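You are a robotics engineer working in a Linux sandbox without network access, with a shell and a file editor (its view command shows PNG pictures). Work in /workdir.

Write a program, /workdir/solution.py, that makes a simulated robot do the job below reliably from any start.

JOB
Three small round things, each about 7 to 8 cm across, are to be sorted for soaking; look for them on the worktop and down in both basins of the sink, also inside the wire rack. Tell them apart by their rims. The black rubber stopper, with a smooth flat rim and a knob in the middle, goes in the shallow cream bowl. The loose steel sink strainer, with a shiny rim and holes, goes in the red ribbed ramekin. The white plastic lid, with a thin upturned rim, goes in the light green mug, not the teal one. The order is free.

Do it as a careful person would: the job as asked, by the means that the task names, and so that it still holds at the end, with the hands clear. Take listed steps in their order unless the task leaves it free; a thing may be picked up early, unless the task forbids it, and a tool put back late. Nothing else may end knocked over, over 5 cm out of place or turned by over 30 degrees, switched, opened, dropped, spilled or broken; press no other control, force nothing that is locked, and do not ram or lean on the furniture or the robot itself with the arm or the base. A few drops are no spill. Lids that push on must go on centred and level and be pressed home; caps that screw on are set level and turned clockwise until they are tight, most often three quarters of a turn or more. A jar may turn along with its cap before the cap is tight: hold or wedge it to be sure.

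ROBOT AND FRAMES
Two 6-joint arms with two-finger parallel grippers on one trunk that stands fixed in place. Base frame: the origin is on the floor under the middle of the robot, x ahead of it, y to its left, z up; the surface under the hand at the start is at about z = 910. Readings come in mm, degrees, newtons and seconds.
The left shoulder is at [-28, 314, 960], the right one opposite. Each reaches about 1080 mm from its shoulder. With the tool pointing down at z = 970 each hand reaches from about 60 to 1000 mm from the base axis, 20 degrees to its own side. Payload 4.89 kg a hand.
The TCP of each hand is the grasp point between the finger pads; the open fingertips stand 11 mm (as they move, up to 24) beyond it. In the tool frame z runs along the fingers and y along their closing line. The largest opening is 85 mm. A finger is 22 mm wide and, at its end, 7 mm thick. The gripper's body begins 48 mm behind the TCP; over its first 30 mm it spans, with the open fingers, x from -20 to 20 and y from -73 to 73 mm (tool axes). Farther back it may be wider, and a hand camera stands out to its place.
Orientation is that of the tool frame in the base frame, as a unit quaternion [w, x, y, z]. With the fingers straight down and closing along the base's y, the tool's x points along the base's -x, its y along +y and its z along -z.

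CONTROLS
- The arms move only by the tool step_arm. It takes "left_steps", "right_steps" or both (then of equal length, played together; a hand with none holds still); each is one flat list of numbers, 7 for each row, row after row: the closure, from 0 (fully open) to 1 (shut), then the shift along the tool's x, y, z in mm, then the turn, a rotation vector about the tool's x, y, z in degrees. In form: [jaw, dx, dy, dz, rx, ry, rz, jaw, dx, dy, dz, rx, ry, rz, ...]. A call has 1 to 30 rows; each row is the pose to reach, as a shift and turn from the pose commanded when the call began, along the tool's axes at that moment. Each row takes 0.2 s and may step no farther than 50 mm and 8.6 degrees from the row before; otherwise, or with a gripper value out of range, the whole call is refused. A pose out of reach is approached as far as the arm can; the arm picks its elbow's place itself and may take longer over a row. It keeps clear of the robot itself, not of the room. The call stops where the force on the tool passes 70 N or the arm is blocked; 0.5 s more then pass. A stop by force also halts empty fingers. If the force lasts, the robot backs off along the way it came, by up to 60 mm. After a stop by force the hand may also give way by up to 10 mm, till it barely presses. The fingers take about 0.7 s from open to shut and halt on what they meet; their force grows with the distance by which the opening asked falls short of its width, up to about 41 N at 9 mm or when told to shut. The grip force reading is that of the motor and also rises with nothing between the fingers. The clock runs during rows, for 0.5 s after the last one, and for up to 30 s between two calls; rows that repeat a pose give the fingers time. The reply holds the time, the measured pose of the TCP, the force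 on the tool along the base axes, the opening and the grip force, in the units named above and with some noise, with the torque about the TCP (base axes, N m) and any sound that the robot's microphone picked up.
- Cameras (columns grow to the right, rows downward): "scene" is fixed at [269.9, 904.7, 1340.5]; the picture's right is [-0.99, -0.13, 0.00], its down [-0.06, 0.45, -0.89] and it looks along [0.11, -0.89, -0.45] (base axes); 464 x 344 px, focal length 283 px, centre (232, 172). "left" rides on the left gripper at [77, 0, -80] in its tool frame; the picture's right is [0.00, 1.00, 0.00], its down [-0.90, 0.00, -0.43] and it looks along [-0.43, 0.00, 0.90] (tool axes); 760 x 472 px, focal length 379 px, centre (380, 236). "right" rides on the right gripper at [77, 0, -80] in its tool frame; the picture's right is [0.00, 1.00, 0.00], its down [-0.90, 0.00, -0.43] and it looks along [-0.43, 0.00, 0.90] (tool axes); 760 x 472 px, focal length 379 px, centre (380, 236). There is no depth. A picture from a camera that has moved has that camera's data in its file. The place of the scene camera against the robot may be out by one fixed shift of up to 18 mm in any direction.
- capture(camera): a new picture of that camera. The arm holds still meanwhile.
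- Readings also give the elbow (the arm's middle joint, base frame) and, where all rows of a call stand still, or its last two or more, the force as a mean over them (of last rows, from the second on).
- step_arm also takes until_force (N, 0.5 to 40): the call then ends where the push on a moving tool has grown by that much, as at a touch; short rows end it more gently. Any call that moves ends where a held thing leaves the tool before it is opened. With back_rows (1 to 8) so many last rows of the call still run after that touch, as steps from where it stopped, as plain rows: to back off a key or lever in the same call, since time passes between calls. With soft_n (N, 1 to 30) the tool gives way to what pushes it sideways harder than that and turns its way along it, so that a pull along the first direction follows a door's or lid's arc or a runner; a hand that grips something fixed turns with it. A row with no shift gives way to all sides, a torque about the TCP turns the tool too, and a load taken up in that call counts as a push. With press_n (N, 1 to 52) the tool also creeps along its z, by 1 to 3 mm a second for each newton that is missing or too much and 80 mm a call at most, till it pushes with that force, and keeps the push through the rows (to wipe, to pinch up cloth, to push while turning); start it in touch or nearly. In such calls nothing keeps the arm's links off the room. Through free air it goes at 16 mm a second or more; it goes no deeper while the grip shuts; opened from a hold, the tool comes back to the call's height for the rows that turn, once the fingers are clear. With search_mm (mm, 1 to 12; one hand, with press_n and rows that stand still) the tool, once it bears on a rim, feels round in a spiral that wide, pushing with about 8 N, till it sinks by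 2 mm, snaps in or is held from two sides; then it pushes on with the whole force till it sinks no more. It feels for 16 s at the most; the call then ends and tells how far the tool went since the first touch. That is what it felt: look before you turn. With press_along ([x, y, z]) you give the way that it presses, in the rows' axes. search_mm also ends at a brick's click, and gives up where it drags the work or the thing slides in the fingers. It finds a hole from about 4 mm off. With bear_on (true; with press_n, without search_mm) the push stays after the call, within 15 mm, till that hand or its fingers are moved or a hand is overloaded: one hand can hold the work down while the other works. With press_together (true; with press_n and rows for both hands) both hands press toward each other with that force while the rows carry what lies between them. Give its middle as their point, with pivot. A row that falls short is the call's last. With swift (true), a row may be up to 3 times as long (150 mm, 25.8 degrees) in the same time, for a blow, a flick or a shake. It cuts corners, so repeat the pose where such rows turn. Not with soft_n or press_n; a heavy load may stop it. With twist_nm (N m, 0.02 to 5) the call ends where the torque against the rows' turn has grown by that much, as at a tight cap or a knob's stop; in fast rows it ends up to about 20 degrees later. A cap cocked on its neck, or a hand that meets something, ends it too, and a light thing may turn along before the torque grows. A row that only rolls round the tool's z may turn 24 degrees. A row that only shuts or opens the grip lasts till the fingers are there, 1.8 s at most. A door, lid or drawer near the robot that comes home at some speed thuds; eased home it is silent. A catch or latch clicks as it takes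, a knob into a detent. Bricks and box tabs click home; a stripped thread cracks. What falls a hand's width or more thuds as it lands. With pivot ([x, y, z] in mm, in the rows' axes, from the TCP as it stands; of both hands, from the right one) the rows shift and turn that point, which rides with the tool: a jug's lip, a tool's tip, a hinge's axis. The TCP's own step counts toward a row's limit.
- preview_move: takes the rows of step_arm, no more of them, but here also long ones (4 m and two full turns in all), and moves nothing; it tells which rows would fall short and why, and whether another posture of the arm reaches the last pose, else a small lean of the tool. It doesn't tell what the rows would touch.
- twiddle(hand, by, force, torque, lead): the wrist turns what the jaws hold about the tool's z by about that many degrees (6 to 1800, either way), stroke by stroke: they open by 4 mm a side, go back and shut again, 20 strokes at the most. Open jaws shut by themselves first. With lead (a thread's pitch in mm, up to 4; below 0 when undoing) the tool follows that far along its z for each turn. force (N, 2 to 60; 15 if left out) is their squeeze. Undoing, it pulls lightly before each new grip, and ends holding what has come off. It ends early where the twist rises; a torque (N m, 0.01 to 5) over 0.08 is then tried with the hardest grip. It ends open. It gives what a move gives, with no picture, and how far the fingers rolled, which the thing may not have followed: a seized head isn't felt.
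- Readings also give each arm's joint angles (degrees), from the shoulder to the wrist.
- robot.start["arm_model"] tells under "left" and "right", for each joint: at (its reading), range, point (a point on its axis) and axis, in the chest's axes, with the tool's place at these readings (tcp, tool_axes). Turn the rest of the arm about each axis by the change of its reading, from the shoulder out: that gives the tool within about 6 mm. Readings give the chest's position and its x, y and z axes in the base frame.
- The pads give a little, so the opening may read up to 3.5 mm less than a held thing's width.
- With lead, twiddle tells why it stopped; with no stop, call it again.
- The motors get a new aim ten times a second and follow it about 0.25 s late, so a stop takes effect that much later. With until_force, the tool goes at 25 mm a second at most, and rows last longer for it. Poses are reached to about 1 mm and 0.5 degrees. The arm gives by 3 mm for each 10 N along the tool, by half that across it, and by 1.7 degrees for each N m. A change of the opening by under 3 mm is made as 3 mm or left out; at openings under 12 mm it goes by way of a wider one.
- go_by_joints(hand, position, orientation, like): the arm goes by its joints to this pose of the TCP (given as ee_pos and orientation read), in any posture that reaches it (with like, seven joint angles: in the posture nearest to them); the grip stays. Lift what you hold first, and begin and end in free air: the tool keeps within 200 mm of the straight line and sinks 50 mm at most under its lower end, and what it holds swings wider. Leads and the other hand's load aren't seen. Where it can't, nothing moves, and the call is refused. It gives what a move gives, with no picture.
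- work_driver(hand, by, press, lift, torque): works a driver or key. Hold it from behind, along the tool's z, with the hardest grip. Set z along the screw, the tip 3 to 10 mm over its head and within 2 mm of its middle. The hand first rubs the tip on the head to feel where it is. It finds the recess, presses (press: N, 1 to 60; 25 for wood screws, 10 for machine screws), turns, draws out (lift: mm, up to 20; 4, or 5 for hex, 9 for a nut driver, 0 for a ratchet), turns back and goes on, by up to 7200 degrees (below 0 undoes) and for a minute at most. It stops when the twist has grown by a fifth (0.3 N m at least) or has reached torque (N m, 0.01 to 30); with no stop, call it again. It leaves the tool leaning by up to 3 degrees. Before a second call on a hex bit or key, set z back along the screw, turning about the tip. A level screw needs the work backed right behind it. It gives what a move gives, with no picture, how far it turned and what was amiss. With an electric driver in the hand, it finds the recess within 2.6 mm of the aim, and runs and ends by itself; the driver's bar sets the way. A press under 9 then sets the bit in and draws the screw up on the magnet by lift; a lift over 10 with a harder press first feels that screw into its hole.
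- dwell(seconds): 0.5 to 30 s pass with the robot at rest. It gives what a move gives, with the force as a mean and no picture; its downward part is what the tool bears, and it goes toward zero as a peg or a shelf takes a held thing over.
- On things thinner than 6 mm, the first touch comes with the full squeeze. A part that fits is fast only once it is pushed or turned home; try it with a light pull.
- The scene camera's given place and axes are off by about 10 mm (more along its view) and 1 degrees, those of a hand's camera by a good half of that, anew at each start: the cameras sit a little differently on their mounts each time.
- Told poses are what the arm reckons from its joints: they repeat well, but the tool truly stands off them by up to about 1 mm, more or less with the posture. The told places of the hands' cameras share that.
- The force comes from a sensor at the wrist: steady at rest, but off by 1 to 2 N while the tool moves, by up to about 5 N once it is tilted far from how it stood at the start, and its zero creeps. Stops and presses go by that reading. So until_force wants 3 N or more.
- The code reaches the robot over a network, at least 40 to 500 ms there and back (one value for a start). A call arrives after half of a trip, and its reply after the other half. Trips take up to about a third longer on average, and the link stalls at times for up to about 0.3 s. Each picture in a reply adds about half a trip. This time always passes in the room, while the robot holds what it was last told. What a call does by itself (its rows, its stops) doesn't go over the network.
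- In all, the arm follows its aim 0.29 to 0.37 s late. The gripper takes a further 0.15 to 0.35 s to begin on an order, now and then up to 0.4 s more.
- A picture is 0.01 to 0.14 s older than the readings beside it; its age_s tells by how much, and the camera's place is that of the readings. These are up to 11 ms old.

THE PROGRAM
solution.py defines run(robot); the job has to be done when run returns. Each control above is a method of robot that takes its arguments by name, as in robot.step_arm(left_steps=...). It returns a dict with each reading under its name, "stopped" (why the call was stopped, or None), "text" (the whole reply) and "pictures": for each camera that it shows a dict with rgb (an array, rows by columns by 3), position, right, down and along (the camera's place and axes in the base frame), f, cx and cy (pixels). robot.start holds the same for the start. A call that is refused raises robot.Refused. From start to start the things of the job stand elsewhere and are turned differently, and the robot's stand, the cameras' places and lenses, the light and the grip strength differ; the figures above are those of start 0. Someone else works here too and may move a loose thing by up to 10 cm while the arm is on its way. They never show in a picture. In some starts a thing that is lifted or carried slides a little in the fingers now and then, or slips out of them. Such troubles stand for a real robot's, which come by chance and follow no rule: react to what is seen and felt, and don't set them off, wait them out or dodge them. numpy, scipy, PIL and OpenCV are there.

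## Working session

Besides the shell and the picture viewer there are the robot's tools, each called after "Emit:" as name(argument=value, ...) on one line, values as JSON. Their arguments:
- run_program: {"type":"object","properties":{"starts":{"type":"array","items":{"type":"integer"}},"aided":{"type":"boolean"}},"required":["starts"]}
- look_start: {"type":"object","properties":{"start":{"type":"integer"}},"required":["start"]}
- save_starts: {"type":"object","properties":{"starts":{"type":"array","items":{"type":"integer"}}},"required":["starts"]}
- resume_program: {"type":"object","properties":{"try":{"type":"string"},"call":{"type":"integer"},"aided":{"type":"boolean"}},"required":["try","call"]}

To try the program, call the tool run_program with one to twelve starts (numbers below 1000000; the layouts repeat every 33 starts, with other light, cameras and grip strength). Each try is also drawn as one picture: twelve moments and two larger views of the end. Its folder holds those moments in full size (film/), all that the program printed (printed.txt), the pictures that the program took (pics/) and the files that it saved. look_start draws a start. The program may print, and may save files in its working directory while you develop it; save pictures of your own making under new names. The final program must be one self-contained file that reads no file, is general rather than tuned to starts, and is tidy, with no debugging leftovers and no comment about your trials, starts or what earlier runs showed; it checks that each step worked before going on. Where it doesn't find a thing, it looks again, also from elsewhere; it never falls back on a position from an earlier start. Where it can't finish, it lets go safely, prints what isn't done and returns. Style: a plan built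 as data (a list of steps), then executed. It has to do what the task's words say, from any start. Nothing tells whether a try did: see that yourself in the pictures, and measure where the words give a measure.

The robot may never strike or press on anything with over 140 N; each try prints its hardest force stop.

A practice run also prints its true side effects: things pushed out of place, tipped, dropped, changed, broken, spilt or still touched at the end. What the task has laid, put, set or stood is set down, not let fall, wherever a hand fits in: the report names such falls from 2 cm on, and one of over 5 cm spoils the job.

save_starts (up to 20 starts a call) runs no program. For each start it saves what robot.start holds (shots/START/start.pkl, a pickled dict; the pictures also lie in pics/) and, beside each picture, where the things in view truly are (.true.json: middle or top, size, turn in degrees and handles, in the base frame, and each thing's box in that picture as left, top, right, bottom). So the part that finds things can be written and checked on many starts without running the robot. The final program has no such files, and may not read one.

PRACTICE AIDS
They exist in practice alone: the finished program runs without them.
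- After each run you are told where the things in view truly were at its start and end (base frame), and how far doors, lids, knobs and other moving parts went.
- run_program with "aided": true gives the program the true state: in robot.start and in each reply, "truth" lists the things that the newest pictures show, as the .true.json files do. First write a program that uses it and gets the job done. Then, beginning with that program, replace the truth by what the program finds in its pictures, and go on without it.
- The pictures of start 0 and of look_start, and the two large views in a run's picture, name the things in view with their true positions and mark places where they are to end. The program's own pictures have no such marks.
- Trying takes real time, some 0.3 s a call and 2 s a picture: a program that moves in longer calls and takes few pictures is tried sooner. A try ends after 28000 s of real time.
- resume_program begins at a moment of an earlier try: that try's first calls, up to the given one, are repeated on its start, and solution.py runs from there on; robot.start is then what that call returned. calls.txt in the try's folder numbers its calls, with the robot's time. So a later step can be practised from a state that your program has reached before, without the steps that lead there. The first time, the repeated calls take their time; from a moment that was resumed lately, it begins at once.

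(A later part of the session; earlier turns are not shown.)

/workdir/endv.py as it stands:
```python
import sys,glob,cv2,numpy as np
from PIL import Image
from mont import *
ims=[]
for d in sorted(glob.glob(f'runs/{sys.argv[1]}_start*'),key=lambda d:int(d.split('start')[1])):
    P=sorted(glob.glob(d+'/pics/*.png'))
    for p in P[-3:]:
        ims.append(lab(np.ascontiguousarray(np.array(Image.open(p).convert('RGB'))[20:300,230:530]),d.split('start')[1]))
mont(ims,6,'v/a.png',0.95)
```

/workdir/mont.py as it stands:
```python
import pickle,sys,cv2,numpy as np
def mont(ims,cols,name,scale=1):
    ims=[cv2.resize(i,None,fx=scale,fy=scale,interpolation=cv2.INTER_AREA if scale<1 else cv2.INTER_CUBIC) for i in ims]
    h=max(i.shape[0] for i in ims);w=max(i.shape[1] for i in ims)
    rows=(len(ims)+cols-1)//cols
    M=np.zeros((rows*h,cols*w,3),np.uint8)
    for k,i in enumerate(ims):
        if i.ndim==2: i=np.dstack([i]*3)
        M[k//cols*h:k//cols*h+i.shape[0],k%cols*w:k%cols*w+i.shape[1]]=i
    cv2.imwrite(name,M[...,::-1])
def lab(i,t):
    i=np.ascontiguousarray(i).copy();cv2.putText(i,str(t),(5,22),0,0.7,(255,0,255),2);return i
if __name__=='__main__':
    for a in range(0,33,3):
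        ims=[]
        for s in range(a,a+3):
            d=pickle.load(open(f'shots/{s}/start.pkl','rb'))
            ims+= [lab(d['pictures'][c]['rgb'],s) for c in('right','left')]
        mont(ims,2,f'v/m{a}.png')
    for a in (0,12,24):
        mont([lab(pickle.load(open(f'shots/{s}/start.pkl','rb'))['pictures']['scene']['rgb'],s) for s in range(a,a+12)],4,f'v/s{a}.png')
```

```bash
cd /workdir && python3 endv.py 024 && cat pv.py && cat runs/024_start2033/printed.txt && ls runs/024_start2033/pics | wc -l && cut -c1-160 runs/024_start2033/calls.txt | sed -n 60,199p
```

```text
import sys,glob,cv2,numpy as np
from PIL import Image
from mont import *
P=sorted(glob.glob(f'runs/{sys.argv[1]}/pics/*.png'))[3:]
P=[P[i] for i in eval('np.r_['+sys.argv[2]+']') if i<len(P)];n=len(P);cols=5 if n>16 else 4 if n>6 else 3 if n>4 else 2
mont([lab(np.array(Image.open(p).convert('RGB')),p.split('/')[-1][:-4]) for p in P],cols,'v/a.png',min(1,1750/760/cols))
the fingers missed the plastic lid
the sink stopper slipped out of the fingers
the sink stopper slipped out of the fingers
the fingers missed the sink stopper
the fingers missed the sink stopper
the sink stopper is not where it was
the fingers missed the sink stopper
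the fingers missed the sink stopper
the fingers missed the sink stopper
the fingers missed the sink stopper
the fingers missed the sink stopper
the sink stopper would not go in
the plastic lid is in the light green mug
the sink stopper is in the cream bowl
the sink strainer is in the red ramekin
102
60 209.4 s step_arm
61 210.9 s step_arm
62 211.2 s capture
63 218.4 s step_arm
64 220.8 s step_arm
65 224.4 s step_arm
66 231.4 s step_arm
67 234.8 s step_arm
68 237.7 s step_arm
69 237.9 s capture
70 241.4 s step_arm
71 245.5 s step_arm
72 245.7 s capture
73 251.1 s step_arm
74 253.2 s step_arm
75 256.1 s step_arm
76 257.7 s step_arm
77 261.7 s step_arm
78 261.9 s capture
79 265.7 s step_arm
80 269.7 s step_arm
81 269.9 s capture
82 271.9 s step_arm
83 272.1 s capture
84 277.0 s step_arm
85 279.5 s step_arm
86 282.4 s step_arm
87 285.4 s step_arm
88 291.9 s step_arm
89 293.8 s step_arm
90 300.8 s step_arm
91 304.1 s step_arm
92 304.3 s capture
93 306.4 s step_arm
94 306.6 s capture
95 311.6 s step_arm
96 314.3 s step_arm
97 317.2 s step_arm
98 320.1 s step_arm
99 321.9 s step_arm
100 324.7 s step_arm
101 324.9 s capture
102 332.0 s step_arm
103 335.3 s step_arm
104 341.9 s step_arm
105 342.1 s capture
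106 350.0 s step_arm
107 351.5 s step_arm
108 358.5 s step_arm
109 361.8 s step_arm
110 362.1 s capture
111 367.1 s step_arm
112 369.6 s step_arm
113 372.5 s step_arm
114 375.4 s step_arm
115 382.6 s step_arm
116 385.9 s step_arm
117 387.4 s step_arm
118 393.8 s step_arm
119 394.0 s capture
120 396.2 s step_arm
121 396.4 s capture
122 401.3 s step_arm
123 403.2 s step_arm
124 405.3 s step_arm
125 408.2 s step_arm
126 410.0 s step_arm
127 413.9 s step_arm
128 414.1 s capture
129 416.3 s step_arm
130 416.5 s capture
131 421.3 s step_arm
132 423.6 s step_arm
133 426.5 s step_arm
134 429.4 s step_arm
135 435.8 s step_arm
136 437.3 s step_arm
137 444.3 s step_arm
138 447.6 s step_arm
139 447.8 s capture
140 449.9 s step_arm
141 450.1 s capture
142 454.9 s step_arm
143 461.2 s step_arm
144 464.1 s step_arm
145 467.0 s step_arm
146 468.6 s step_arm
147 473.6 s step_arm
148 473.9 s capture
149 478.9 s step_arm
150 481.5 s step_arm
151 484.4 s step_arm
152 487.3 s step_arm
153 494.2 s step_arm
154 497.5 s step_arm
155 504.2 s step_arm
156 504.4 s capture
157 507.2 s step_arm
158 510.4 s step_arm
159 510.6 s capture
160 516.0 s step_arm
161 517.9 s step_arm
162 520.8 s step_arm
163 527.6 s step_arm
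164 527.8 s capture
165 529.8 s step_arm
166 530.0 s capture
167 532.2 s step_arm
168 536.9 s step_arm
169 539.0 s step_arm
170 541.5 s step_arm
171 543.6 s step_arm
172 543.8 s capture
173 549.0 s step_arm
174 555.1 s step_arm
175 555.4 s capture
176 564.4 s step_arm
177 566.5 s step_arm
178 570.2 s step_arm
179 576.9 s step_arm
180 577.1 s capture
181 579.2 s step_arm
182 584.1 s step_arm
183 586.2 s step_arm
184 588.7 s step_arm
185 595.6 s step_arm
186 598.1 s step_arm
187 603.8 s step_arm
188 604.0 s capture
189 607.1 s step_arm
190 607.3 s capture
191 612.7 s step_arm
192 619.6 s step_arm
193 622.1 s step_arm
194 622.3 s capture
195 629.5 s step_arm
196 632.0 s step_arm
197 637.7 s step_arm
198 637.9 s capture
199 643.8 s step_arm
```

View /workdir/v/a.png

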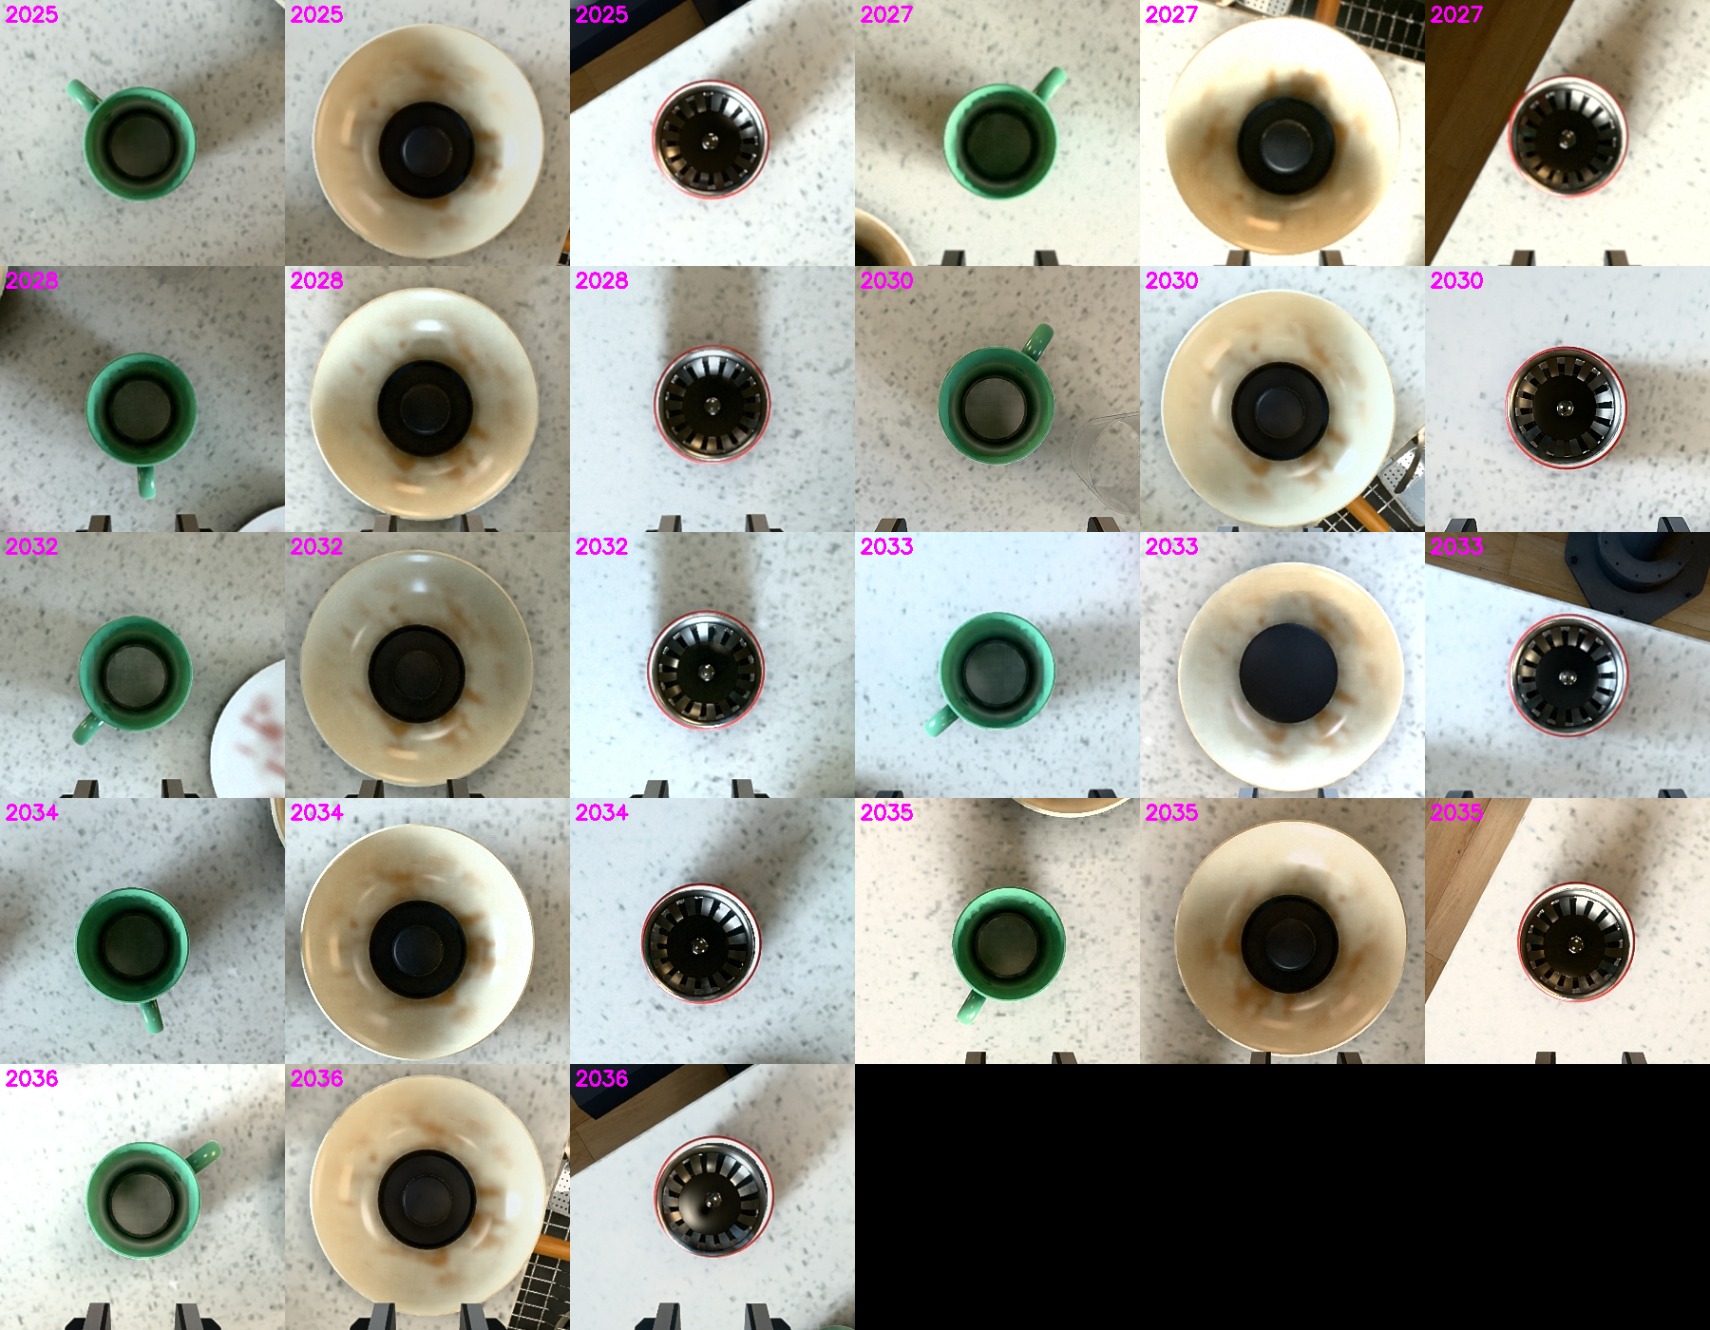

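View /workdir/runs/024_start2033/film.png

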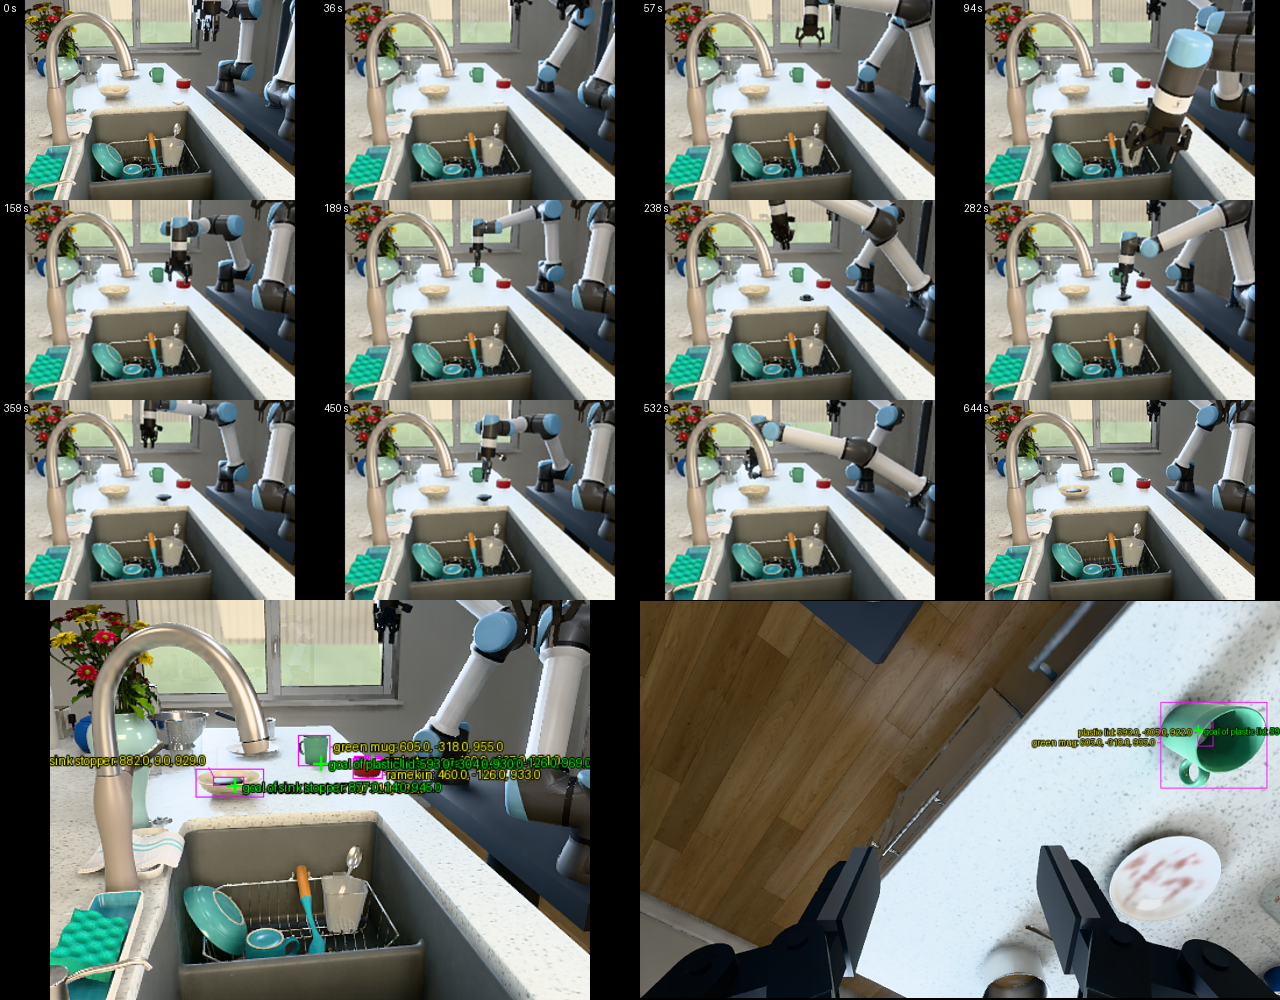

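```bash
cd /workdir && wc -l src/p*.py && ls && ls runs/024_start2033/pics | grep png | tr '\n' ' '
```

```text
  483 src/p1_model.py
  196 src/p2_view.py
  296 src/p3_detect.py
  184 src/p4_grip.py
   92 src/p5_body.py
  328 src/p6_job.py
 1579 total
H.npy
__pycache__
ba.py
ba2.py
build.sh
cache
cal0.pkl
cand.out
cand.py
common.py
crops.py
d1.py
d2.py
d3.py
d4.py
dev
ends.py
endv.py
ev.pkl
ev.py
f0.out
f0b.out
f0c.out
f1.out
f1.txt
f1b.out
f1c.out
f2.txt
fake.py
feat.py
fv.py
geo.py
ins.py
ins2.py
ins3.py
lg.py
m10.py
m2.py
m3.py
m4.py
m5.py
m6.py
m7.py
m8.py
m9.py
mont.py
mug.pk
pics
pr.py
prof.py
pv.py
rack.npy
ram.pk
replay.py
routes0.pkl
routes1.pkl
rp.py
runs
rz.py
shots
sk.py
sk2.py
solution.py
src
start0
t1.py
t2.py
t3.py
t5.py
t6.py
t7.py
tab.py
tab2.py
v
wh.py
000_left.png 000_right.png 000_scene.png 004_right.png 007_right.png 009_right.png 012_right.png 016_left.png 019_left.png 022_left.png 025_left.png 029_left.png 032_left.png 034_left.png 037_left.png 039_left.png 042_left.png 049_right.png 058_right.png 060_right.png 067_right.png 075_right.png 082_left.png 091_left.png 094_left.png 101_left.png 105_left.png 107_left.png 118_right.png 120_right.png 128_right.png 133_left.png 139_right.png 149_left.png 151_left.png 159_left.png 161_left.png 171_right.png 174_right.png 182_right.png 191_left.png 194_left.png 199_left.png 201_left.png 208_left.png 211_left.png 217_left.png 226_right.png 228_right.png 232_left.png 237_right.png 
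```

```bash
cd /workdir && cat src/p1*.py src/p2*.py
```

```text
"""Sort the sink stopper, the sink strainer and the plastic lid into their dishes.

Lengths are in mm. Poses are in the robot's base frame. The kitchen is described in the
sink's frame: the origin is the middle of the sink's front edge, the first axis runs to the
back, the second to the left. Every loose thing of the job is found in the pictures.
"""
import contextlib
import copy
import itertools
from dataclasses import dataclass

import cv2
import numpy as np
from scipy import ndimage, optimize
from scipy.spatial.transform import Rotation

UP = np.array([0.0, 0.0, 1.0])

# ---------------------------------------------------------------- the kitchen and its things

WORKTOP, WORKTOP_UNDERSIDE, WORKTOP_FRONT = 910.0, 880.0, -122.0
SINK_LENGTH, SINK_HALF_WIDTH, BASIN_FLOOR, DIVIDER_TOP = 460.0, 390.0, 638.0, 772.0
RACK_MIDDLE, RACK_HALF, RACK_FLOOR, RACK_TOP = (224.0, -189.0), (189.0, 158.0), 655.0, 755.0
DRAIN = (327.0, 151.0)

# Room that the arms leave alone, as capsules (one end, other end, radius).
KEEP_OUT = [
    ((513, 0, 910), (513, 0, 1210), 40),         # tap: riser, arc, spout and lever
    ((513, 0, 1210), (480, 8, 1280), 32),
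    ((480, 8, 1280), (416, 25, 1303), 32),
    ((416, 25, 1303), (345, 43, 1270), 32),
    ((345, 43, 1270), (303, 54, 1170), 34),
    ((513, 0, 1070), (453, -107, 1131), 28),
    ((520, -290, 915), (520, 370, 915), 65),     # ledge behind the sink
    ((530, 367, 910), (510, 367, 1000), 50),     # soap dispenser
    ((720, 230, 950), (720, 230, 960), 150),     # fruit bowl
    ((602, -346, 910), (602, -346, 1100), 80),   # vase and flowers
    ((602, -346, 1300), (602, -346, 1380), 185),
    ((428, -773, 910), (428, -773, 985), 55),    # back row of the worktop
    ((608, -810, 910), (608, -810, 1030), 60),
    ((518, -983, 910), (518, -983, 1040), 80),
    ((548, -1263, 910), (548, -1263, 980), 160),
    ((860, -1300, 1000), (860, -600, 1000), 190),
]


@dataclass(frozen=True)
class Thing:
    """A thing to be sorted, and how the fingers take it. Heights count from its foot."""
    name: str
    radius: float
    height: float
    width: float       # between the pads
    squeeze: float     # the opening that is asked for to hold it
    opening: float     # on the way in and out
    grip_z: float      # middle of the part that is gripped
    tips_z: float      # lowest point of the fingertips
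    side_lean: int     # degrees that the tool may lean along its closing line
    slack: float       # degrees that the thing may be off level when it is let go
    off_centre: float = 0    # how far beside its middle the pads take it
    handle: float = 0

    def distance(self, offsets):
        return corner_distance(norm(offsets[:, :2]) - self.radius, offsets[:, 2] - self.height)


@dataclass(frozen=True)
class Dish:
    """A dish on the worktop. Heights count from the worktop."""
    name: str
    radius: float
    height: float
    handle: float      # how far anything stands out beyond the rim
    seat_z: float      # where the foot of its thing is when the fingers open
    leeway: float      # a touch more than this over the seat is a touch on the rim
    narrow: bool       # too narrow for the fingers with the thing between them

    def distance(self, offsets):
        out, rise = norm(offsets[:, :2]) - self.radius, offsets[:, 2] - self.height
        wall = corner_distance(np.maximum(-4 - out, out), rise)
        return np.minimum(wall, corner_distance(np.maximum(-4 - out, out - self.handle), rise + 10))


STOPPER = Thing("sink stopper", 40.5, 25, 30, 18, 60, 17, 10.5, 0, 12)
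UPTURNED_STOPPER = Thing("upturned sink stopper", 40.5, 25, 66, 48, 85, 21, 9, 0, 15, 20)
STRAINER = Thing("sink strainer", 41, 31, 12, 0, 23, 25, 10.5, 15, 8)
LID = Thing("plastic lid", 31, 10, 62, 49, 80, 6, 1.5, 0, 45)
UPTURNED = {STOPPER: UPTURNED_STOPPER}    # what a fall may make of a thing
BOWL = Dish("cream bowl", 87, 45, 0, 8, 28, False)
RAMEKIN = Dish("red ramekin", 44.5, 46, 0, 24, 17, False)
MUG = Dish("light green mug", 42.5, 90, 40, 90, 6, True)

# Sights: a place in the sink's frame, the camera's distance, the slant of the view (mm back and
# to the left for each mm down) and the spin of the hand in degrees (None for any).
RIGHT_WORKTOP_SIGHTS = [
    ((150, -760, WORKTOP), 480, (0.15, 0), 0), ((120, -560, WORKTOP), 450, (0.15, 0.2), 80),
    ((100, -640, WORKTOP), 340, (0.5, 0), 0), ((130, -720, WORKTOP), 400, (0, -0.2), -80),
    ((60, -560, WORKTOP), 330, (0, 0), 40), ((60, -760, WORKTOP), 330, (0.3, 0), -40),
]
LEFT_WORKTOP_SIGHTS = [
    ((100, -450, WORKTOP), 450, (0.1, -0.2), 0), ((100, -480, WORKTOP), 420, (0.15, -0.2), 80),
    ((60, -500, WORKTOP), 330, (0.3, -0.5), 0), ((80, -480, WORKTOP), 370, (0, 0), -80),
    ((60, -560, WORKTOP), 330, (0, -0.2), 40), ((60, -560, WORKTOP), 330, (0.3, -0.3), -40),
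]
SINK_SIGHTS = [((224, -210, 700), 400, slant, None)
               for slant in ((0, 0), (0, 0.4), (0.4, 0), (-0.3, 0), (0, -0.45))]
SINK_SIGHTS += [((210, 200, BASIN_FLOOR), 460, (0.1, 0), None)]
SEARCH_SIGHTS = [((a, b, WORKTOP), 420, (0.2, 0), None) for a in (20, 300) for b in (-560, -860)]
SEARCH_SIGHTS += [((-40, b, WORKTOP), 400, (0, 0), None) for b in (-220, 150)]
SEARCH_SIGHTS += [((120, 520, WORKTOP), 420, (0.2, 0), None), ((100, -1120, WORKTOP), 420, (0, 0), None)]
SEARCH_SIGHTS += [((a, b, BASIN_FLOOR if b > 0 else RACK_FLOOR), 370, (0, 0), None)
                  for a in (130, 320) for b in (-280, -120, 130, 270)]

# Places for a held thing to pass: along the strip in front of the sink, and over the worktop.
CARRY_SPOTS = [(WORKTOP_FRONT / 2, b, WORKTOP + 60) for b in range(-440, 400, 75)]
CARRY_SPOTS += [(a, b, WORKTOP + 95) for a in range(-40, 400, 70) for b in range(-460, -1000, -70)]

# The room that the arms keep on their way: more as long as the sink's place is not sure.
WIDE_MARGIN, MARGIN = 70.0, 30.0

PLAN = [
    ("find_sink", {}),
    ("calibrate", {"hand": "right", "sights": RIGHT_WORKTOP_SIGHTS}),
    ("place_sink", {"margin": WIDE_MARGIN}),
    ("calibrate", {"hand": "left", "sights": LEFT_WORKTOP_SIGHTS}),
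    ("place_sink", {"margin": MARGIN}),
    ("survey", {"hand": "left", "sights": SINK_SIGHTS}),
    ("place_sink", {"margin": MARGIN}),
    ("map_room", {"items": [BOWL, MUG, RAMEKIN, LID, STOPPER, STRAINER]}),
    ("sort", {"thing": LID, "dish": MUG}),
    ("sort", {"thing": STOPPER, "dish": BOWL}),
    ("sort", {"thing": STRAINER, "dish": RAMEKIN}),
    ("review", {}),
    ("clear_hands", {}),
]
ATTEMPTS = 10


class Trouble(Exception):
    """Something did not go as planned."""


class NoWay(Trouble):
    """An arm cannot get to where it is wanted."""


class Hopeless(Trouble):
    """Trying again would not help."""


class Blocked(Hopeless):
    """An arm has met something on a way that seemed free."""


class Lost(Trouble):
    """A thing or dish has to be looked for, beginning at a place."""

    def __init__(self, item, place, why):
        super().__init__(f"the {item.name} {why}")
        self.item, self.place = item, place


# ---------------------------------------------------------------- geometry

def dot(u, v):
    return np.einsum("...i,...i", u, v)


def norm(v):
    return np.sqrt(dot(v, v))


def turn_z(angle):
    return Rotation.from_rotvec([0, 0, angle]).as_matrix()


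def tool_axes(angles):
    """Tool axes for rows of (yaw, pitch, roll) in degrees; all zero is straight down."""
    turned = Rotation.from_euler("ZYX", np.asarray(angles) * [1, -1, 1], degrees=True)
    return turned.as_matrix() * [-1, 1, -1]


def capsule_distance(points, a, b, radius):
    line, rel = b - a, points - a
    t = np.clip(dot(rel, line) / dot(line, line), 0, 1)
    return norm(rel - t[..., None] * line) - radius


def corner_distance(u, v):
    """Signed distance to the solid where both u and v are negative."""
    return np.where(np.minimum(u, v) > 0, np.sqrt(u * u + v * v), np.maximum(u, v))


def circle(radius, count):
    angle = np.arange(count) * 2 * np.pi / count
    return radius * np.column_stack([np.cos(angle), np.sin(angle), np.zeros(count)])


# ---------------------------------------------------------------- the arms

def link_angle(gap):
    return np.arcsin((gap / 2 - 5.65) / 57.4)


def finger_reach(gap):
    """How far the fingertips stand beyond the TCP at this opening."""
    return 57.4 * np.cos(link_angle(gap)) - 32.9


def hand_balls(gap):
    """The hand as balls (x, y, z, radius) in its tool frame, without the very fingertips."""
    tip, swing = finger_reach(gap), link_angle(85.3) - link_angle(gap)
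    knuckle = np.array([30.6 + 31.5 * np.cos(swing) + 4.1 * np.sin(swing),
                        -83.5 + 31.5 * np.sin(swing) - 4.1 * np.cos(swing)])
    joint = np.array([gap / 2 + 25.5, tip - 51])
    finger = [(gap / 2 + 7, tip - 20), (gap / 2 + 8, tip - 35), (gap / 2 + 10, tip - 48)]
    finger += list(np.linspace(joint, knuckle, 5))
    balls = [(x, side * y, z, 8) for y, z in finger for side in (-1, 1) for x in (-6, 6)]
    balls += [(0, y, z, 21) for y, z in ((0, -65), (-22, -82), (22, -82), (-24, -100), (24, -100))]
    balls += [(0, 0, z, 43) for z in (-128, -155, -190, -225, -262)]
    balls += [(81, 0, -100, 24), (52, 0, -115, 12), (-45, 0, -95, 21), (-45, 0, -114, 21)]
    return np.array(balls, float)


@dataclass
class Hold:
    """A held thing with its foot and its upright axis in the tool frame."""
    thing: Thing
    foot: np.ndarray
    axes: np.ndarray

    def balls(self):
        ring = circle(self.thing.radius - 12, 10) + 12 * UP
        return np.column_stack([self.foot + ring @ self.axes.T, np.full(len(ring), 12.0)])


class Arm:
    """One arm. A posture is (bearing, upper arm, forearm, wrist link, side lean, spin) in rad."""
    UPPER, FORE, WRIST, TOOL, OFFSET = 425.0, 392.0, 100.0, 242.0, 134.0
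    TRAVEL = np.array([650.0, 550.0, 400.0, 220.0, 220.0, 70.0])    # mm of motion for each rad

    def __init__(self, name, start):
        self.name = name
        self.side = 1 if name == "left" else -1
        self.base = np.add(start["chest position"], start["arm_model"][name]["point"][0])
        self.mount = np.zeros(6)    # correction of the camera's told place and axes
        self.white = np.full(3, 200, np.float32)    # the worktop's colour in this camera
        self.misses = []            # tool poses in which the fingers got hold of nothing
        self.closure = 0.0
        self.hold = None
        self.read(start)

    def read(self, reply):
        w, x, y, z = reply[self.name + "_orientation"]
        self.tcp = np.array(reply[self.name + "_ee_pos"], float)
        self.axes = Rotation.from_quat([x, y, z, w]).as_matrix()
        self.gap = float(np.clip(reply[self.name + "_finger_gap"], 0, 85.3))
        self.posture = self.solve(self.tcp, self.axes)[0]

    @staticmethod
    def plane(bearing):
        out = np.stack([np.cos(bearing), np.sin(bearing), 0 * bearing], -1)
        return out, np.cross(UP, out)

    def chain(self, posture):
        """The links as capsules, the TCP and the tool axes."""
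        out, left = self.plane(posture[..., 0])
        sin, cos = np.sin(posture)[..., None], np.cos(posture)[..., None]
        upper, fore, link = (out * sin[..., i, :] + UP * cos[..., i, :] for i in (1, 2, 3))
        inward = -self.side * left
        z = np.cross(left, link) * cos[..., 4, :] - inward * sin[..., 4, :]
        x = -link * cos[..., 5, :] + np.cross(z, link) * sin[..., 5, :]
        shoulder = self.base + 138 * inward
        elbow = self.base + 7 * inward + self.UPPER * upper
        wrist = elbow + self.FORE * fore
        bend = wrist + (self.OFFSET - 7) * inward
        head = bend + self.WRIST * link
        links = [(shoulder, elbow + 131 * inward, 58), (elbow, elbow + 140 * inward, 64),
                 (elbow, wrist, 53), (wrist - 30 * inward, bend, 54), (bend - 10 * link, head, 52)]
        return links, head + self.TOOL * z, np.stack([x, np.cross(z, x), z], -1)

    def solve(self, tcp, axes):
        """The elbow-up posture for each pose, and whether the joints allow it."""
        x, z = axes[..., 0], axes[..., 2]
        head = tcp - self.TOOL * z - self.base
        span = np.maximum(np.hypot(head[..., 0], head[..., 1]), self.OFFSET)
        bearing = np.arctan2(head[..., 1], head[..., 0]) + self.side * np.arcsin(self.OFFSET / span)
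        out, left = self.plane(bearing)
        lean = np.arcsin(self.side * dot(z, left))
        pitch = np.arctan2(-z[..., 2], dot(z, out))
        link = out * np.sin(pitch)[..., None] + UP * np.cos(pitch)[..., None]
        spin = np.arctan2(dot(x, np.cross(z, link)), -dot(x, link))
        r, h = dot(head - self.WRIST * link, out), dot(head - self.WRIST * link, UP)
        cos = (r * r + h * h - self.UPPER ** 2 - self.FORE ** 2) / (2 * self.UPPER * self.FORE)
        bend = np.arccos(np.clip(cos, -1, 1))
        upper = np.arctan2(r, h) - np.arctan2(self.FORE * np.sin(bend),
                                              self.UPPER + self.FORE * np.cos(bend))
        posture = np.stack([bearing, upper, upper + bend, pitch, lean, spin], -1)
        return posture, self.allows(posture) & (span > self.OFFSET + 25)

    @staticmethod
    def allows(posture):
        bearing, upper, fore, pitch, lean, spin = np.degrees(np.moveaxis(posture, -1, 0))
        return ((abs(bearing) < 130) & (abs(upper - 15) < 85) & (abs(fore - upper - 84) < 72)
                & (abs(pitch - 90) < 65) & (abs(lean) < 50) & (abs(spin) < 170))

    def capsules(self):
        """The whole arm as it stands, for the other arm to keep off."""
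        links, tcp, axes = self.chain(self.posture)
        return links + [(tcp - 30 * axes[:, 2], tcp - self.TOOL * axes[:, 2], 95),
                        (self.base - 160 * UP, self.base + 10 * UP, 75)]

    def clearance(self, posture, room, gap, hold=None):
        """The least distance from the arm and its load to anything else, for each posture."""
        links, tcp, axes = self.chain(posture)
        balls = hand_balls(gap) if hold is None else np.vstack([hand_balls(gap), hold.balls()])
        hand = tcp[:, None] + balls[:, :3] @ np.swapaxes(axes, 1, 2)
        points, radii = [hand], [balls[:, 3]]
        for (a, b, radius), count, first in zip(links, (4, 2, 10, 5, 4), (0.4, 0, 0, 0, 0)):
            points.append(np.stack([a + t * (b - a) for t in np.linspace(first, 1, count)], 1))
            radii.append(np.full(count, radius))
        radii = np.concatenate(radii)
        free = room.distance(np.concatenate(points, 1).reshape(-1, 3), self, room.margin + 75)
        free = np.min(free.reshape(-1, len(radii)) - radii, 1)
        (shoulder, elbow, radius), big = links[0], balls[:, 3] > 20
        own = [(shoulder[:, None], elbow[:, None], radius + 10),
               (self.base, shoulder[:, None], 75), (self.base - 160 * UP, self.base, 80)]
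        for capsule in own:
            free = np.minimum(free, np.min(capsule_distance(hand[:, big], *capsule) - balls[big, 3], 1))
        # The shoulder's housing dips below the worktop. It moves little, so it needs less room.
< truncated lines 331-382 >
...    for dish, foot in self.places.items():
            away = (self.places[thing] - foot) * (1 - UP)
            if isinstance(dish, Dish) and norm(away) > 0.8 * dish.radius:
                shift += away * max((dish.radius + thing.radius + 6) / norm(away) - 1, 0)
        return shift

    def kept_out(self, point):
        local = self.to_sink(point)
        return any(capsule_distance(local, np.array(a), np.array(b), radius) < -20 for a, b, radius in KEEP_OUT)

    def furniture_distance(self, points):
        a, b, z = np.moveaxis(self.to_sink(points), -1, 0)
        inset = 3 + 20 * np.clip((WORKTOP_UNDERSIDE - z) / 240, 0, 1)
        wall = np.minimum(np.minimum(a, SINK_LENGTH - a), SINK_HALF_WIDTH - abs(b)) - inset
        top = corner_distance(np.maximum(wall, WORKTOP_FRONT - a), z - WORKTOP)
        divider = corner_distance(abs(b) - 20, z - DIVIDER_TOP - 3)
        return np.minimum(np.minimum(top, divider), z - BASIN_FLOOR)

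    def rack_distance(self, local):
        outside = outside_rack(local)
        slope = 0.22 * np.maximum(RACK_TOP - local[..., 2], 0)
        free = corner_distance(abs(outside + slope) - 2, local[..., 2] - RACK_TOP)
        if self.rack_load is None:
            return np.minimum(free, corner_distance(outside, local[..., 2] - RACK_TOP - 80))
        cell = np.moveaxis((local - self.GRID_CORNER) / self.CELL, -1, 0)
        load = ndimage.map_coordinates(self.rack_load, cell, order=1, cval=200)
        return np.minimum(free, load)

    def distance(self, points, arm, enough):
        """The distance from each point to the nearest obstacle; beyond enough it is not exact."""
        free = self.furniture_distance(points)
        low = points[:, 2] < WORKTOP
        free[low] = np.minimum(free[low], self.rack_distance(self.to_sink(points[low])))
        x, y, z = points.T.copy()

        def round_about(a, b, reach):
            (x0, y0, z0), (x1, y1, z1) = np.minimum(a, b) - reach, np.maximum(a, b) + reach
            return np.flatnonzero((x > x0) & (x < x1) & (y > y0) & (y < y1) & (z > z0) & (z < z1))

        capsules = [(self.to_base(a), self.to_base(b), radius) for a, b, radius in KEEP_OUT]
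        capsules.append((700 * UP, 1700 * UP, 70))    # the robot's mast
        capsules += [c for other in self.arms if other is not arm for c in other.capsules()]
        for a, b, radius in capsules:
            near = round_about(a, b, radius + enough)
            free[near] = np.minimum(free[near], capsule_distance(points[near], a, b, radius))
        for item, foot in self.places.items():
            near = round_about(foot, foot + item.height * UP, item.radius + item.handle + enough)
            free[near] = np.minimum(free[near], item.distance(points[near] - foot))
        return free


def find_route(arm, start, goal, room):
    """Postures that lead from the start to the goal without touching anything."""
    rng = np.random.default_rng(0)
    ends = np.minimum(arm.clearance(np.array([start, goal]), room, arm.gap, arm.hold), room.margin) - 2
    hand_ends = room.to_sink(arm.chain(np.array([start, goal]))[1])
    front = min(WORKTOP_FRONT + 80, hand_ends[:, 0].min() - 10) if arm.hold else -np.inf

    def length(a, b):
        return norm((a - b) * Arm.TRAVEL)

    def passable(way):
        wanted = np.minimum(ends[0] + 0.12 * length(way, start), ends[1] + 0.12 * length(way, goal))
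        free = arm.clearance(way, room, arm.gap, arm.hold) >= np.minimum(wanted, room.margin)
        return free & (room.to_sink(arm.chain(way)[1])[:, 0] > front)

    def straight(a, b):
        return passable(np.linspace(a, b, int(length(a, b) / 18) + 2)).all()

    def shortened(way):
        for _ in range(70):
            if len(way) < 3:
                break
            i, j = np.sort(rng.choice(len(way) - 1, 2, replace=False))
            a, b = (way[k] + rng.random() * (way[k + 1] - way[k]) for k in (i, j))
            if straight(a, b):
                way = way[:i + 1] + [a, b] + way[j + 1:]
        kept = [way[0]]
        for via, following in zip(way[1:], way[2:]):
            if not straight(kept[-1], following):
                kept.append(via)
        return kept[1:] + way[-1:]

    if straight(start, goal):
        return [goal]
    share = np.clip(rng.uniform(-0.3, 1.3, (2500, 1)), 0, 1)
    spread = np.linspace(100, 400, 2500)[:, None] * [1, 1, 1, 0.12, 0.12, 0.08] / Arm.TRAVEL
    aims = start + share * (goal - start) + rng.normal(0, spread)
    trees = [[[start]], [[goal]]]    # ways that grow from either end until two of them meet
    for turn, aim in enumerate(aims[Arm.allows(aims)]):
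        own, other = trees[turn % 2], trees[1 - turn % 2]
        way = own[np.argmin(length(np.array([way[-1] for way in own]), aim))]
        new = way[-1] + (aim - way[-1]) * min(1, rng.uniform(60, 260) / length(aim, way[-1]))
        if straight(way[-1], new):
            own.append(way + [new])
            mate = other[np.argmin(length(np.array([way[-1] for way in other]), new))]
            if straight(new, mate[-1]):
                whole = own[-1] + mate[::-1]
                return shortened(whole[::-1] if turn % 2 else whole)
    raise NoWay(f"the {arm.name} arm has no free way")


# ---------------------------------------------------------------- pictures

class View:
    """A picture with its camera; a hand's picture knows what the hand itself hides."""

    def __init__(self, picture, arm=None):
        self.rgb, self.arm = picture["rgb"], arm
        self.focal = picture["f"]
        self.centre = np.array([picture["cx"], picture["cy"]]) - 0.5
        self.told_place = np.array(picture["position"], float)
        told = np.column_stack([picture["right"], picture["down"], picture["along"]])
        self.told_axes = Rotation.from_matrix(told).as_matrix()
        if arm:
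            self.tcp, self.tool, self.gap, self.hold = arm.tcp, arm.axes, arm.gap, arm.hold

    def camera(self, mount=None):
        if mount is None:
            mount = self.arm.mount if self.arm else np.zeros(6)
        twist = Rotation.from_rotvec(mount[3:], degrees=True).as_matrix()
        return self.told_place + self.told_axes @ mount[:3], self.told_axes @ twist

    def project(self, points):
        place, axes = self.camera()
        rel = (points - place) @ axes
        return self.centre + self.focal * rel[..., :2] / np.maximum(rel[..., 2:], 1)

    def on_plane(self, pixels, z, mount=None):
        place, axes = self.camera(mount)
        rays = np.column_stack([(pixels - self.centre) / self.focal, np.ones(len(pixels))]) @ axes.T
        return place + rays * (z - place[2]) / rays[:, 2:]

    def unhidden(self, with_load=False):
        """The pixels that show neither the fingers nor what they hold."""
        mask = np.ones(self.rgb.shape[:2], np.uint8)
        if not self.arm:
            return mask
        pad = 1.5 if self.arm.mount.any() else 10
        tip, half = finger_reach(self.gap), self.gap / 2
        sections = [(11, half, half + 8, tip), (11, half, half + 15, tip - 7),
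                    (12, half, half + 16, tip - 36), (15, half - 1, half + 35, tip - 46),
                    (19, max(half - 22, 0), 76, -60)]
        solids = [np.array([(sx * (x + pad), side * y, z + pad) for x, y0, y1, z in pair
                            for sx in (-1, 1) for y in (y0 - pad, y1 + pad)])
                  for pair in zip(sections, sections[1:]) for side in (-1, 1)]
        if self.hold and not with_load:
            rim = circle(self.hold.thing.radius + 4, 24)
            body = np.vstack([rim - 4 * UP, rim + self.hold.thing.height * UP])
            solids.append(self.hold.foot + body @ self.hold.axes.T)
        for solid in solids:
            pixels = np.clip(self.project(self.tcp + solid @ self.tool.T), -3000, 3000)
            cv2.fillConvexPoly(mask, cv2.convexHull(pixels.astype(np.int32)), 0)
        return mask

    def sample(self, points, with_load=False):
        """The colours at a grid of points, and which of them are in sight."""
        pixels = np.clip(self.project(points), -9, 9999).astype(np.float32)
        colour = cv2.remap(self.rgb, pixels, None, cv2.INTER_CUBIC, borderMode=cv2.BORDER_REPLICATE)
        seen = cv2.remap(self.unhidden(with_load), pixels, None, cv2.INTER_NEAREST)
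        return colour.astype(np.float32), seen > 0


def level_grid(a_range, b_range, z, step):
    a, b = np.meshgrid(np.arange(*a_range, step), np.arange(*b_range, step), indexing="ij")
    return np.dstack([a, b, np.full(a.shape, z)]).astype(float)


def blur(image, sigma):
    return cv2.GaussianBlur(image, (0, 0), sigma)


def slide(image, kernel):
    return cv2.filter2D(image.astype(np.float32), -1, kernel.astype(np.float32),
                        borderType=cv2.BORDER_CONSTANT)


def peak(score):
    """The row and column of a map's highest point, to a fraction of a cell."""
    i, j = np.unravel_index(np.argmax(score), score.shape)
    padded = np.pad(score, 1, mode="edge")
    lines = padded[i:i + 3, j + 1], padded[i + 1, j:j + 3]
    return np.array([i, j]) + [0.5 * (a - c) / min(a - 2 * b + c, -1e-9) for a, b, c in lines]


def worktop_inset(local):
    """How far places in the sink's frame lie inside the worktop's edges."""
    a, b = local[..., 0], local[..., 1]
    hole = corner_distance(abs(a - SINK_LENGTH / 2) - SINK_LENGTH / 2, abs(b) - SINK_HALF_WIDTH)
    return np.minimum(hole, a - WORKTOP_FRONT)


def spot_sink(views):
    """The sink's rough pose: where a dark opening of its size lies in a bright worktop."""
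    step = 10
    grid = level_grid((-600, 1800), (-1300, 1900), WORKTOP, step)
    evidence = np.zeros(grid.shape[:2], np.float32)
    for view in views:
        colour, seen = view.sample(grid)
        seen &= norm(grid - view.told_place) < 1400
        level = np.log(colour.min(-1) + 10)
        evidence += seen * np.clip(3 * (level - np.percentile(level[seen], 90) + 0.5), -1, 1)
    offsets = level_grid((-700, 701), (-700, 701), 0, step)
    middle, best = np.array([SINK_LENGTH / 2, 0, 0]), (-np.inf, None)
    for yaw in np.radians(np.arange(-75, 76, 2.5)):
        local = offsets @ turn_z(yaw) + middle
        a, b = local[..., 0], abs(local[..., 1])
        around = (a > WORKTOP_FRONT) & (a < SINK_LENGTH) & (b < SINK_HALF_WIDTH + 120)
        score = slide(evidence, around * np.where(worktop_inset(local) > 0, 1.0, -0.6))
        if score.max() > best[0]:
            origin = grid[0, 0] + np.append(peak(score) * step, 0) - turn_z(yaw) @ middle
            best = score.max(), (origin[0], origin[1], yaw)
    return np.array(best[1])


def fit_sink(views, rough):
    """Refine the sink's pose on the bright worktop's edges: in front, and round the sink."""
    edge = [(0, b, -1, 0) for b in range(-350, 351, 10)]    # a place, and the way into the worktop
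    edge += [(a, -SINK_HALF_WIDTH, 0, -1) for a in range(40, int(SINK_LENGTH) - 40, 5)]
    edge += [(WORKTOP_FRONT, b, 1, 0) for b in range(-1000, 351, 15)]
    edge = np.array(edge, float)
    edge, inward = np.pad(edge[:, :2], ((0, 0), (0, 1))), np.pad(edge[:, 2:], ((0, 0), (0, 1)))
    images = [(view, np.log(blur(view.rgb.min(-1).astype(np.float32), 1) + 10), view.unhidden())
              for view in views]
    scale = np.array([1, 1, 500])

    def mismatch(x, width):
        axes = turn_z(x[2] / scale[2])
        rim, normal = edge @ axes.T + [x[0], x[1], 0], inward @ axes.T
        total = np.sum((x - rough * scale) ** 2) / 800
        for view, level, mask in images:
            face_seen = dot(view.camera()[0] - rim, normal) < 0
            line = rim + np.where(face_seen, WORKTOP_UNDERSIDE, WORKTOP)[:, None] * UP
            steps = np.array([-1, -0.6, -0.2, 0.2, 0.6, 1])[:, None, None] * width
            pixels = np.clip(view.project(line + steps * normal), -9, 9999).astype(np.float32)
            values = cv2.remap(level, pixels, None, cv2.INTER_LINEAR)
            seen = cv2.remap(mask, pixels, None, cv2.INTER_NEAREST).all(0)
            total -= np.sum(seen * np.tanh(values[3:].mean(0) - values[:3].mean(0)))
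        return total

    def refined(x):
        for width in (40, 15, 6):
            simplex = x + np.vstack([np.zeros(3), np.eye(3) * width / 2])
            x = optimize.minimize(mismatch, x, (width,), "Nelder-Mead",
                                  options={"initial_simplex": simplex, "xatol": 0.2, "fatol": 0.2}).x
        return x

    guesses = rough * scale + level_grid((-120, 121), (-120, 121), 0, 20).reshape(-1, 3) @ turn_z(rough[2]).T
    guesses = [rough * scale, *sorted(guesses, key=lambda x: mismatch(x, 30))[:4]]
    return min(map(refined, guesses), key=lambda x: mismatch(x, 6)) / scale


def speckle_matches(views, room, reach):
    """Pixels in pairs of views that show the same speckles of the worktop."""
    half = 22
    local = level_grid((WORKTOP_FRONT, 460), (-1050, 0), WORKTOP, 1)
    grid, flats = room.to_base(local), []
    for view in views:
        colour, seen = view.sample(grid)
        level = np.log(colour.mean(-1) + 20)
        usable = seen & (worktop_inset(local) > 12) & (norm(grid - view.camera()[0]) < 650)
        flats.append((view, np.clip(blur(level, 1.2) - blur(level, 4), -0.04, 0.04),
                      ndimage.minimum_filter(usable, 2 * half + 9)))
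    border, matches = half + reach, []
    for (one, flat_1, ok_1), (two, flat_2, ok_2) in itertools.combinations(flats, 2):
        found = []
        for i in range(border, grid.shape[0] - border, 36):
            for j in range(border, grid.shape[1] - border, 36):
                if not (ok_1[i, j] and ok_2[i, j]):
                    continue
                patch = flat_1[i - half:i + half + 1, j - half:j + half + 1]
                area = flat_2[i - border:i + border + 1, j - border:j + border + 1]
                score = cv2.matchTemplate(area, patch, cv2.TM_CCOEFF_NORMED)
                if score.max() > 0.6:
                    shift = room.axes @ np.append(peak(score) - reach, 0)
                    found.append((one.project(grid[i, j]), two.project(grid[i, j] + shift)))
        if len(found) >= 5:
            matches.append((one, two, *np.swapaxes(found, 0, 1)))
    return matches


def fit_mount(arm, views, room):
    """Correct the hand camera's mount so that its views of the worktop agree; True if they do."""
    for reach, scales in ((30, (6, 2, 0.7)), (5, (0.4,))):
        matches = speckle_matches(views, room, reach)
        if len(matches) < 3:
            return False

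        def errors(mount):
            gaps = [one.on_plane(p, WORKTOP, mount) - two.on_plane(q, WORKTOP, mount)
                    for one, two, p, q in matches]
            return np.concatenate([np.vstack(gaps)[:, :2].ravel(), mount / [30, 30, 30, 3, 3, 3]])

        for scale in scales:
            arm.mount = optimize.least_squares(errors, arm.mount, loss="cauchy", f_scale=scale).x
    return np.sum(abs(errors(arm.mount)) < 0.6) > max(100, 0.5 * len(errors(arm.mount)))
```

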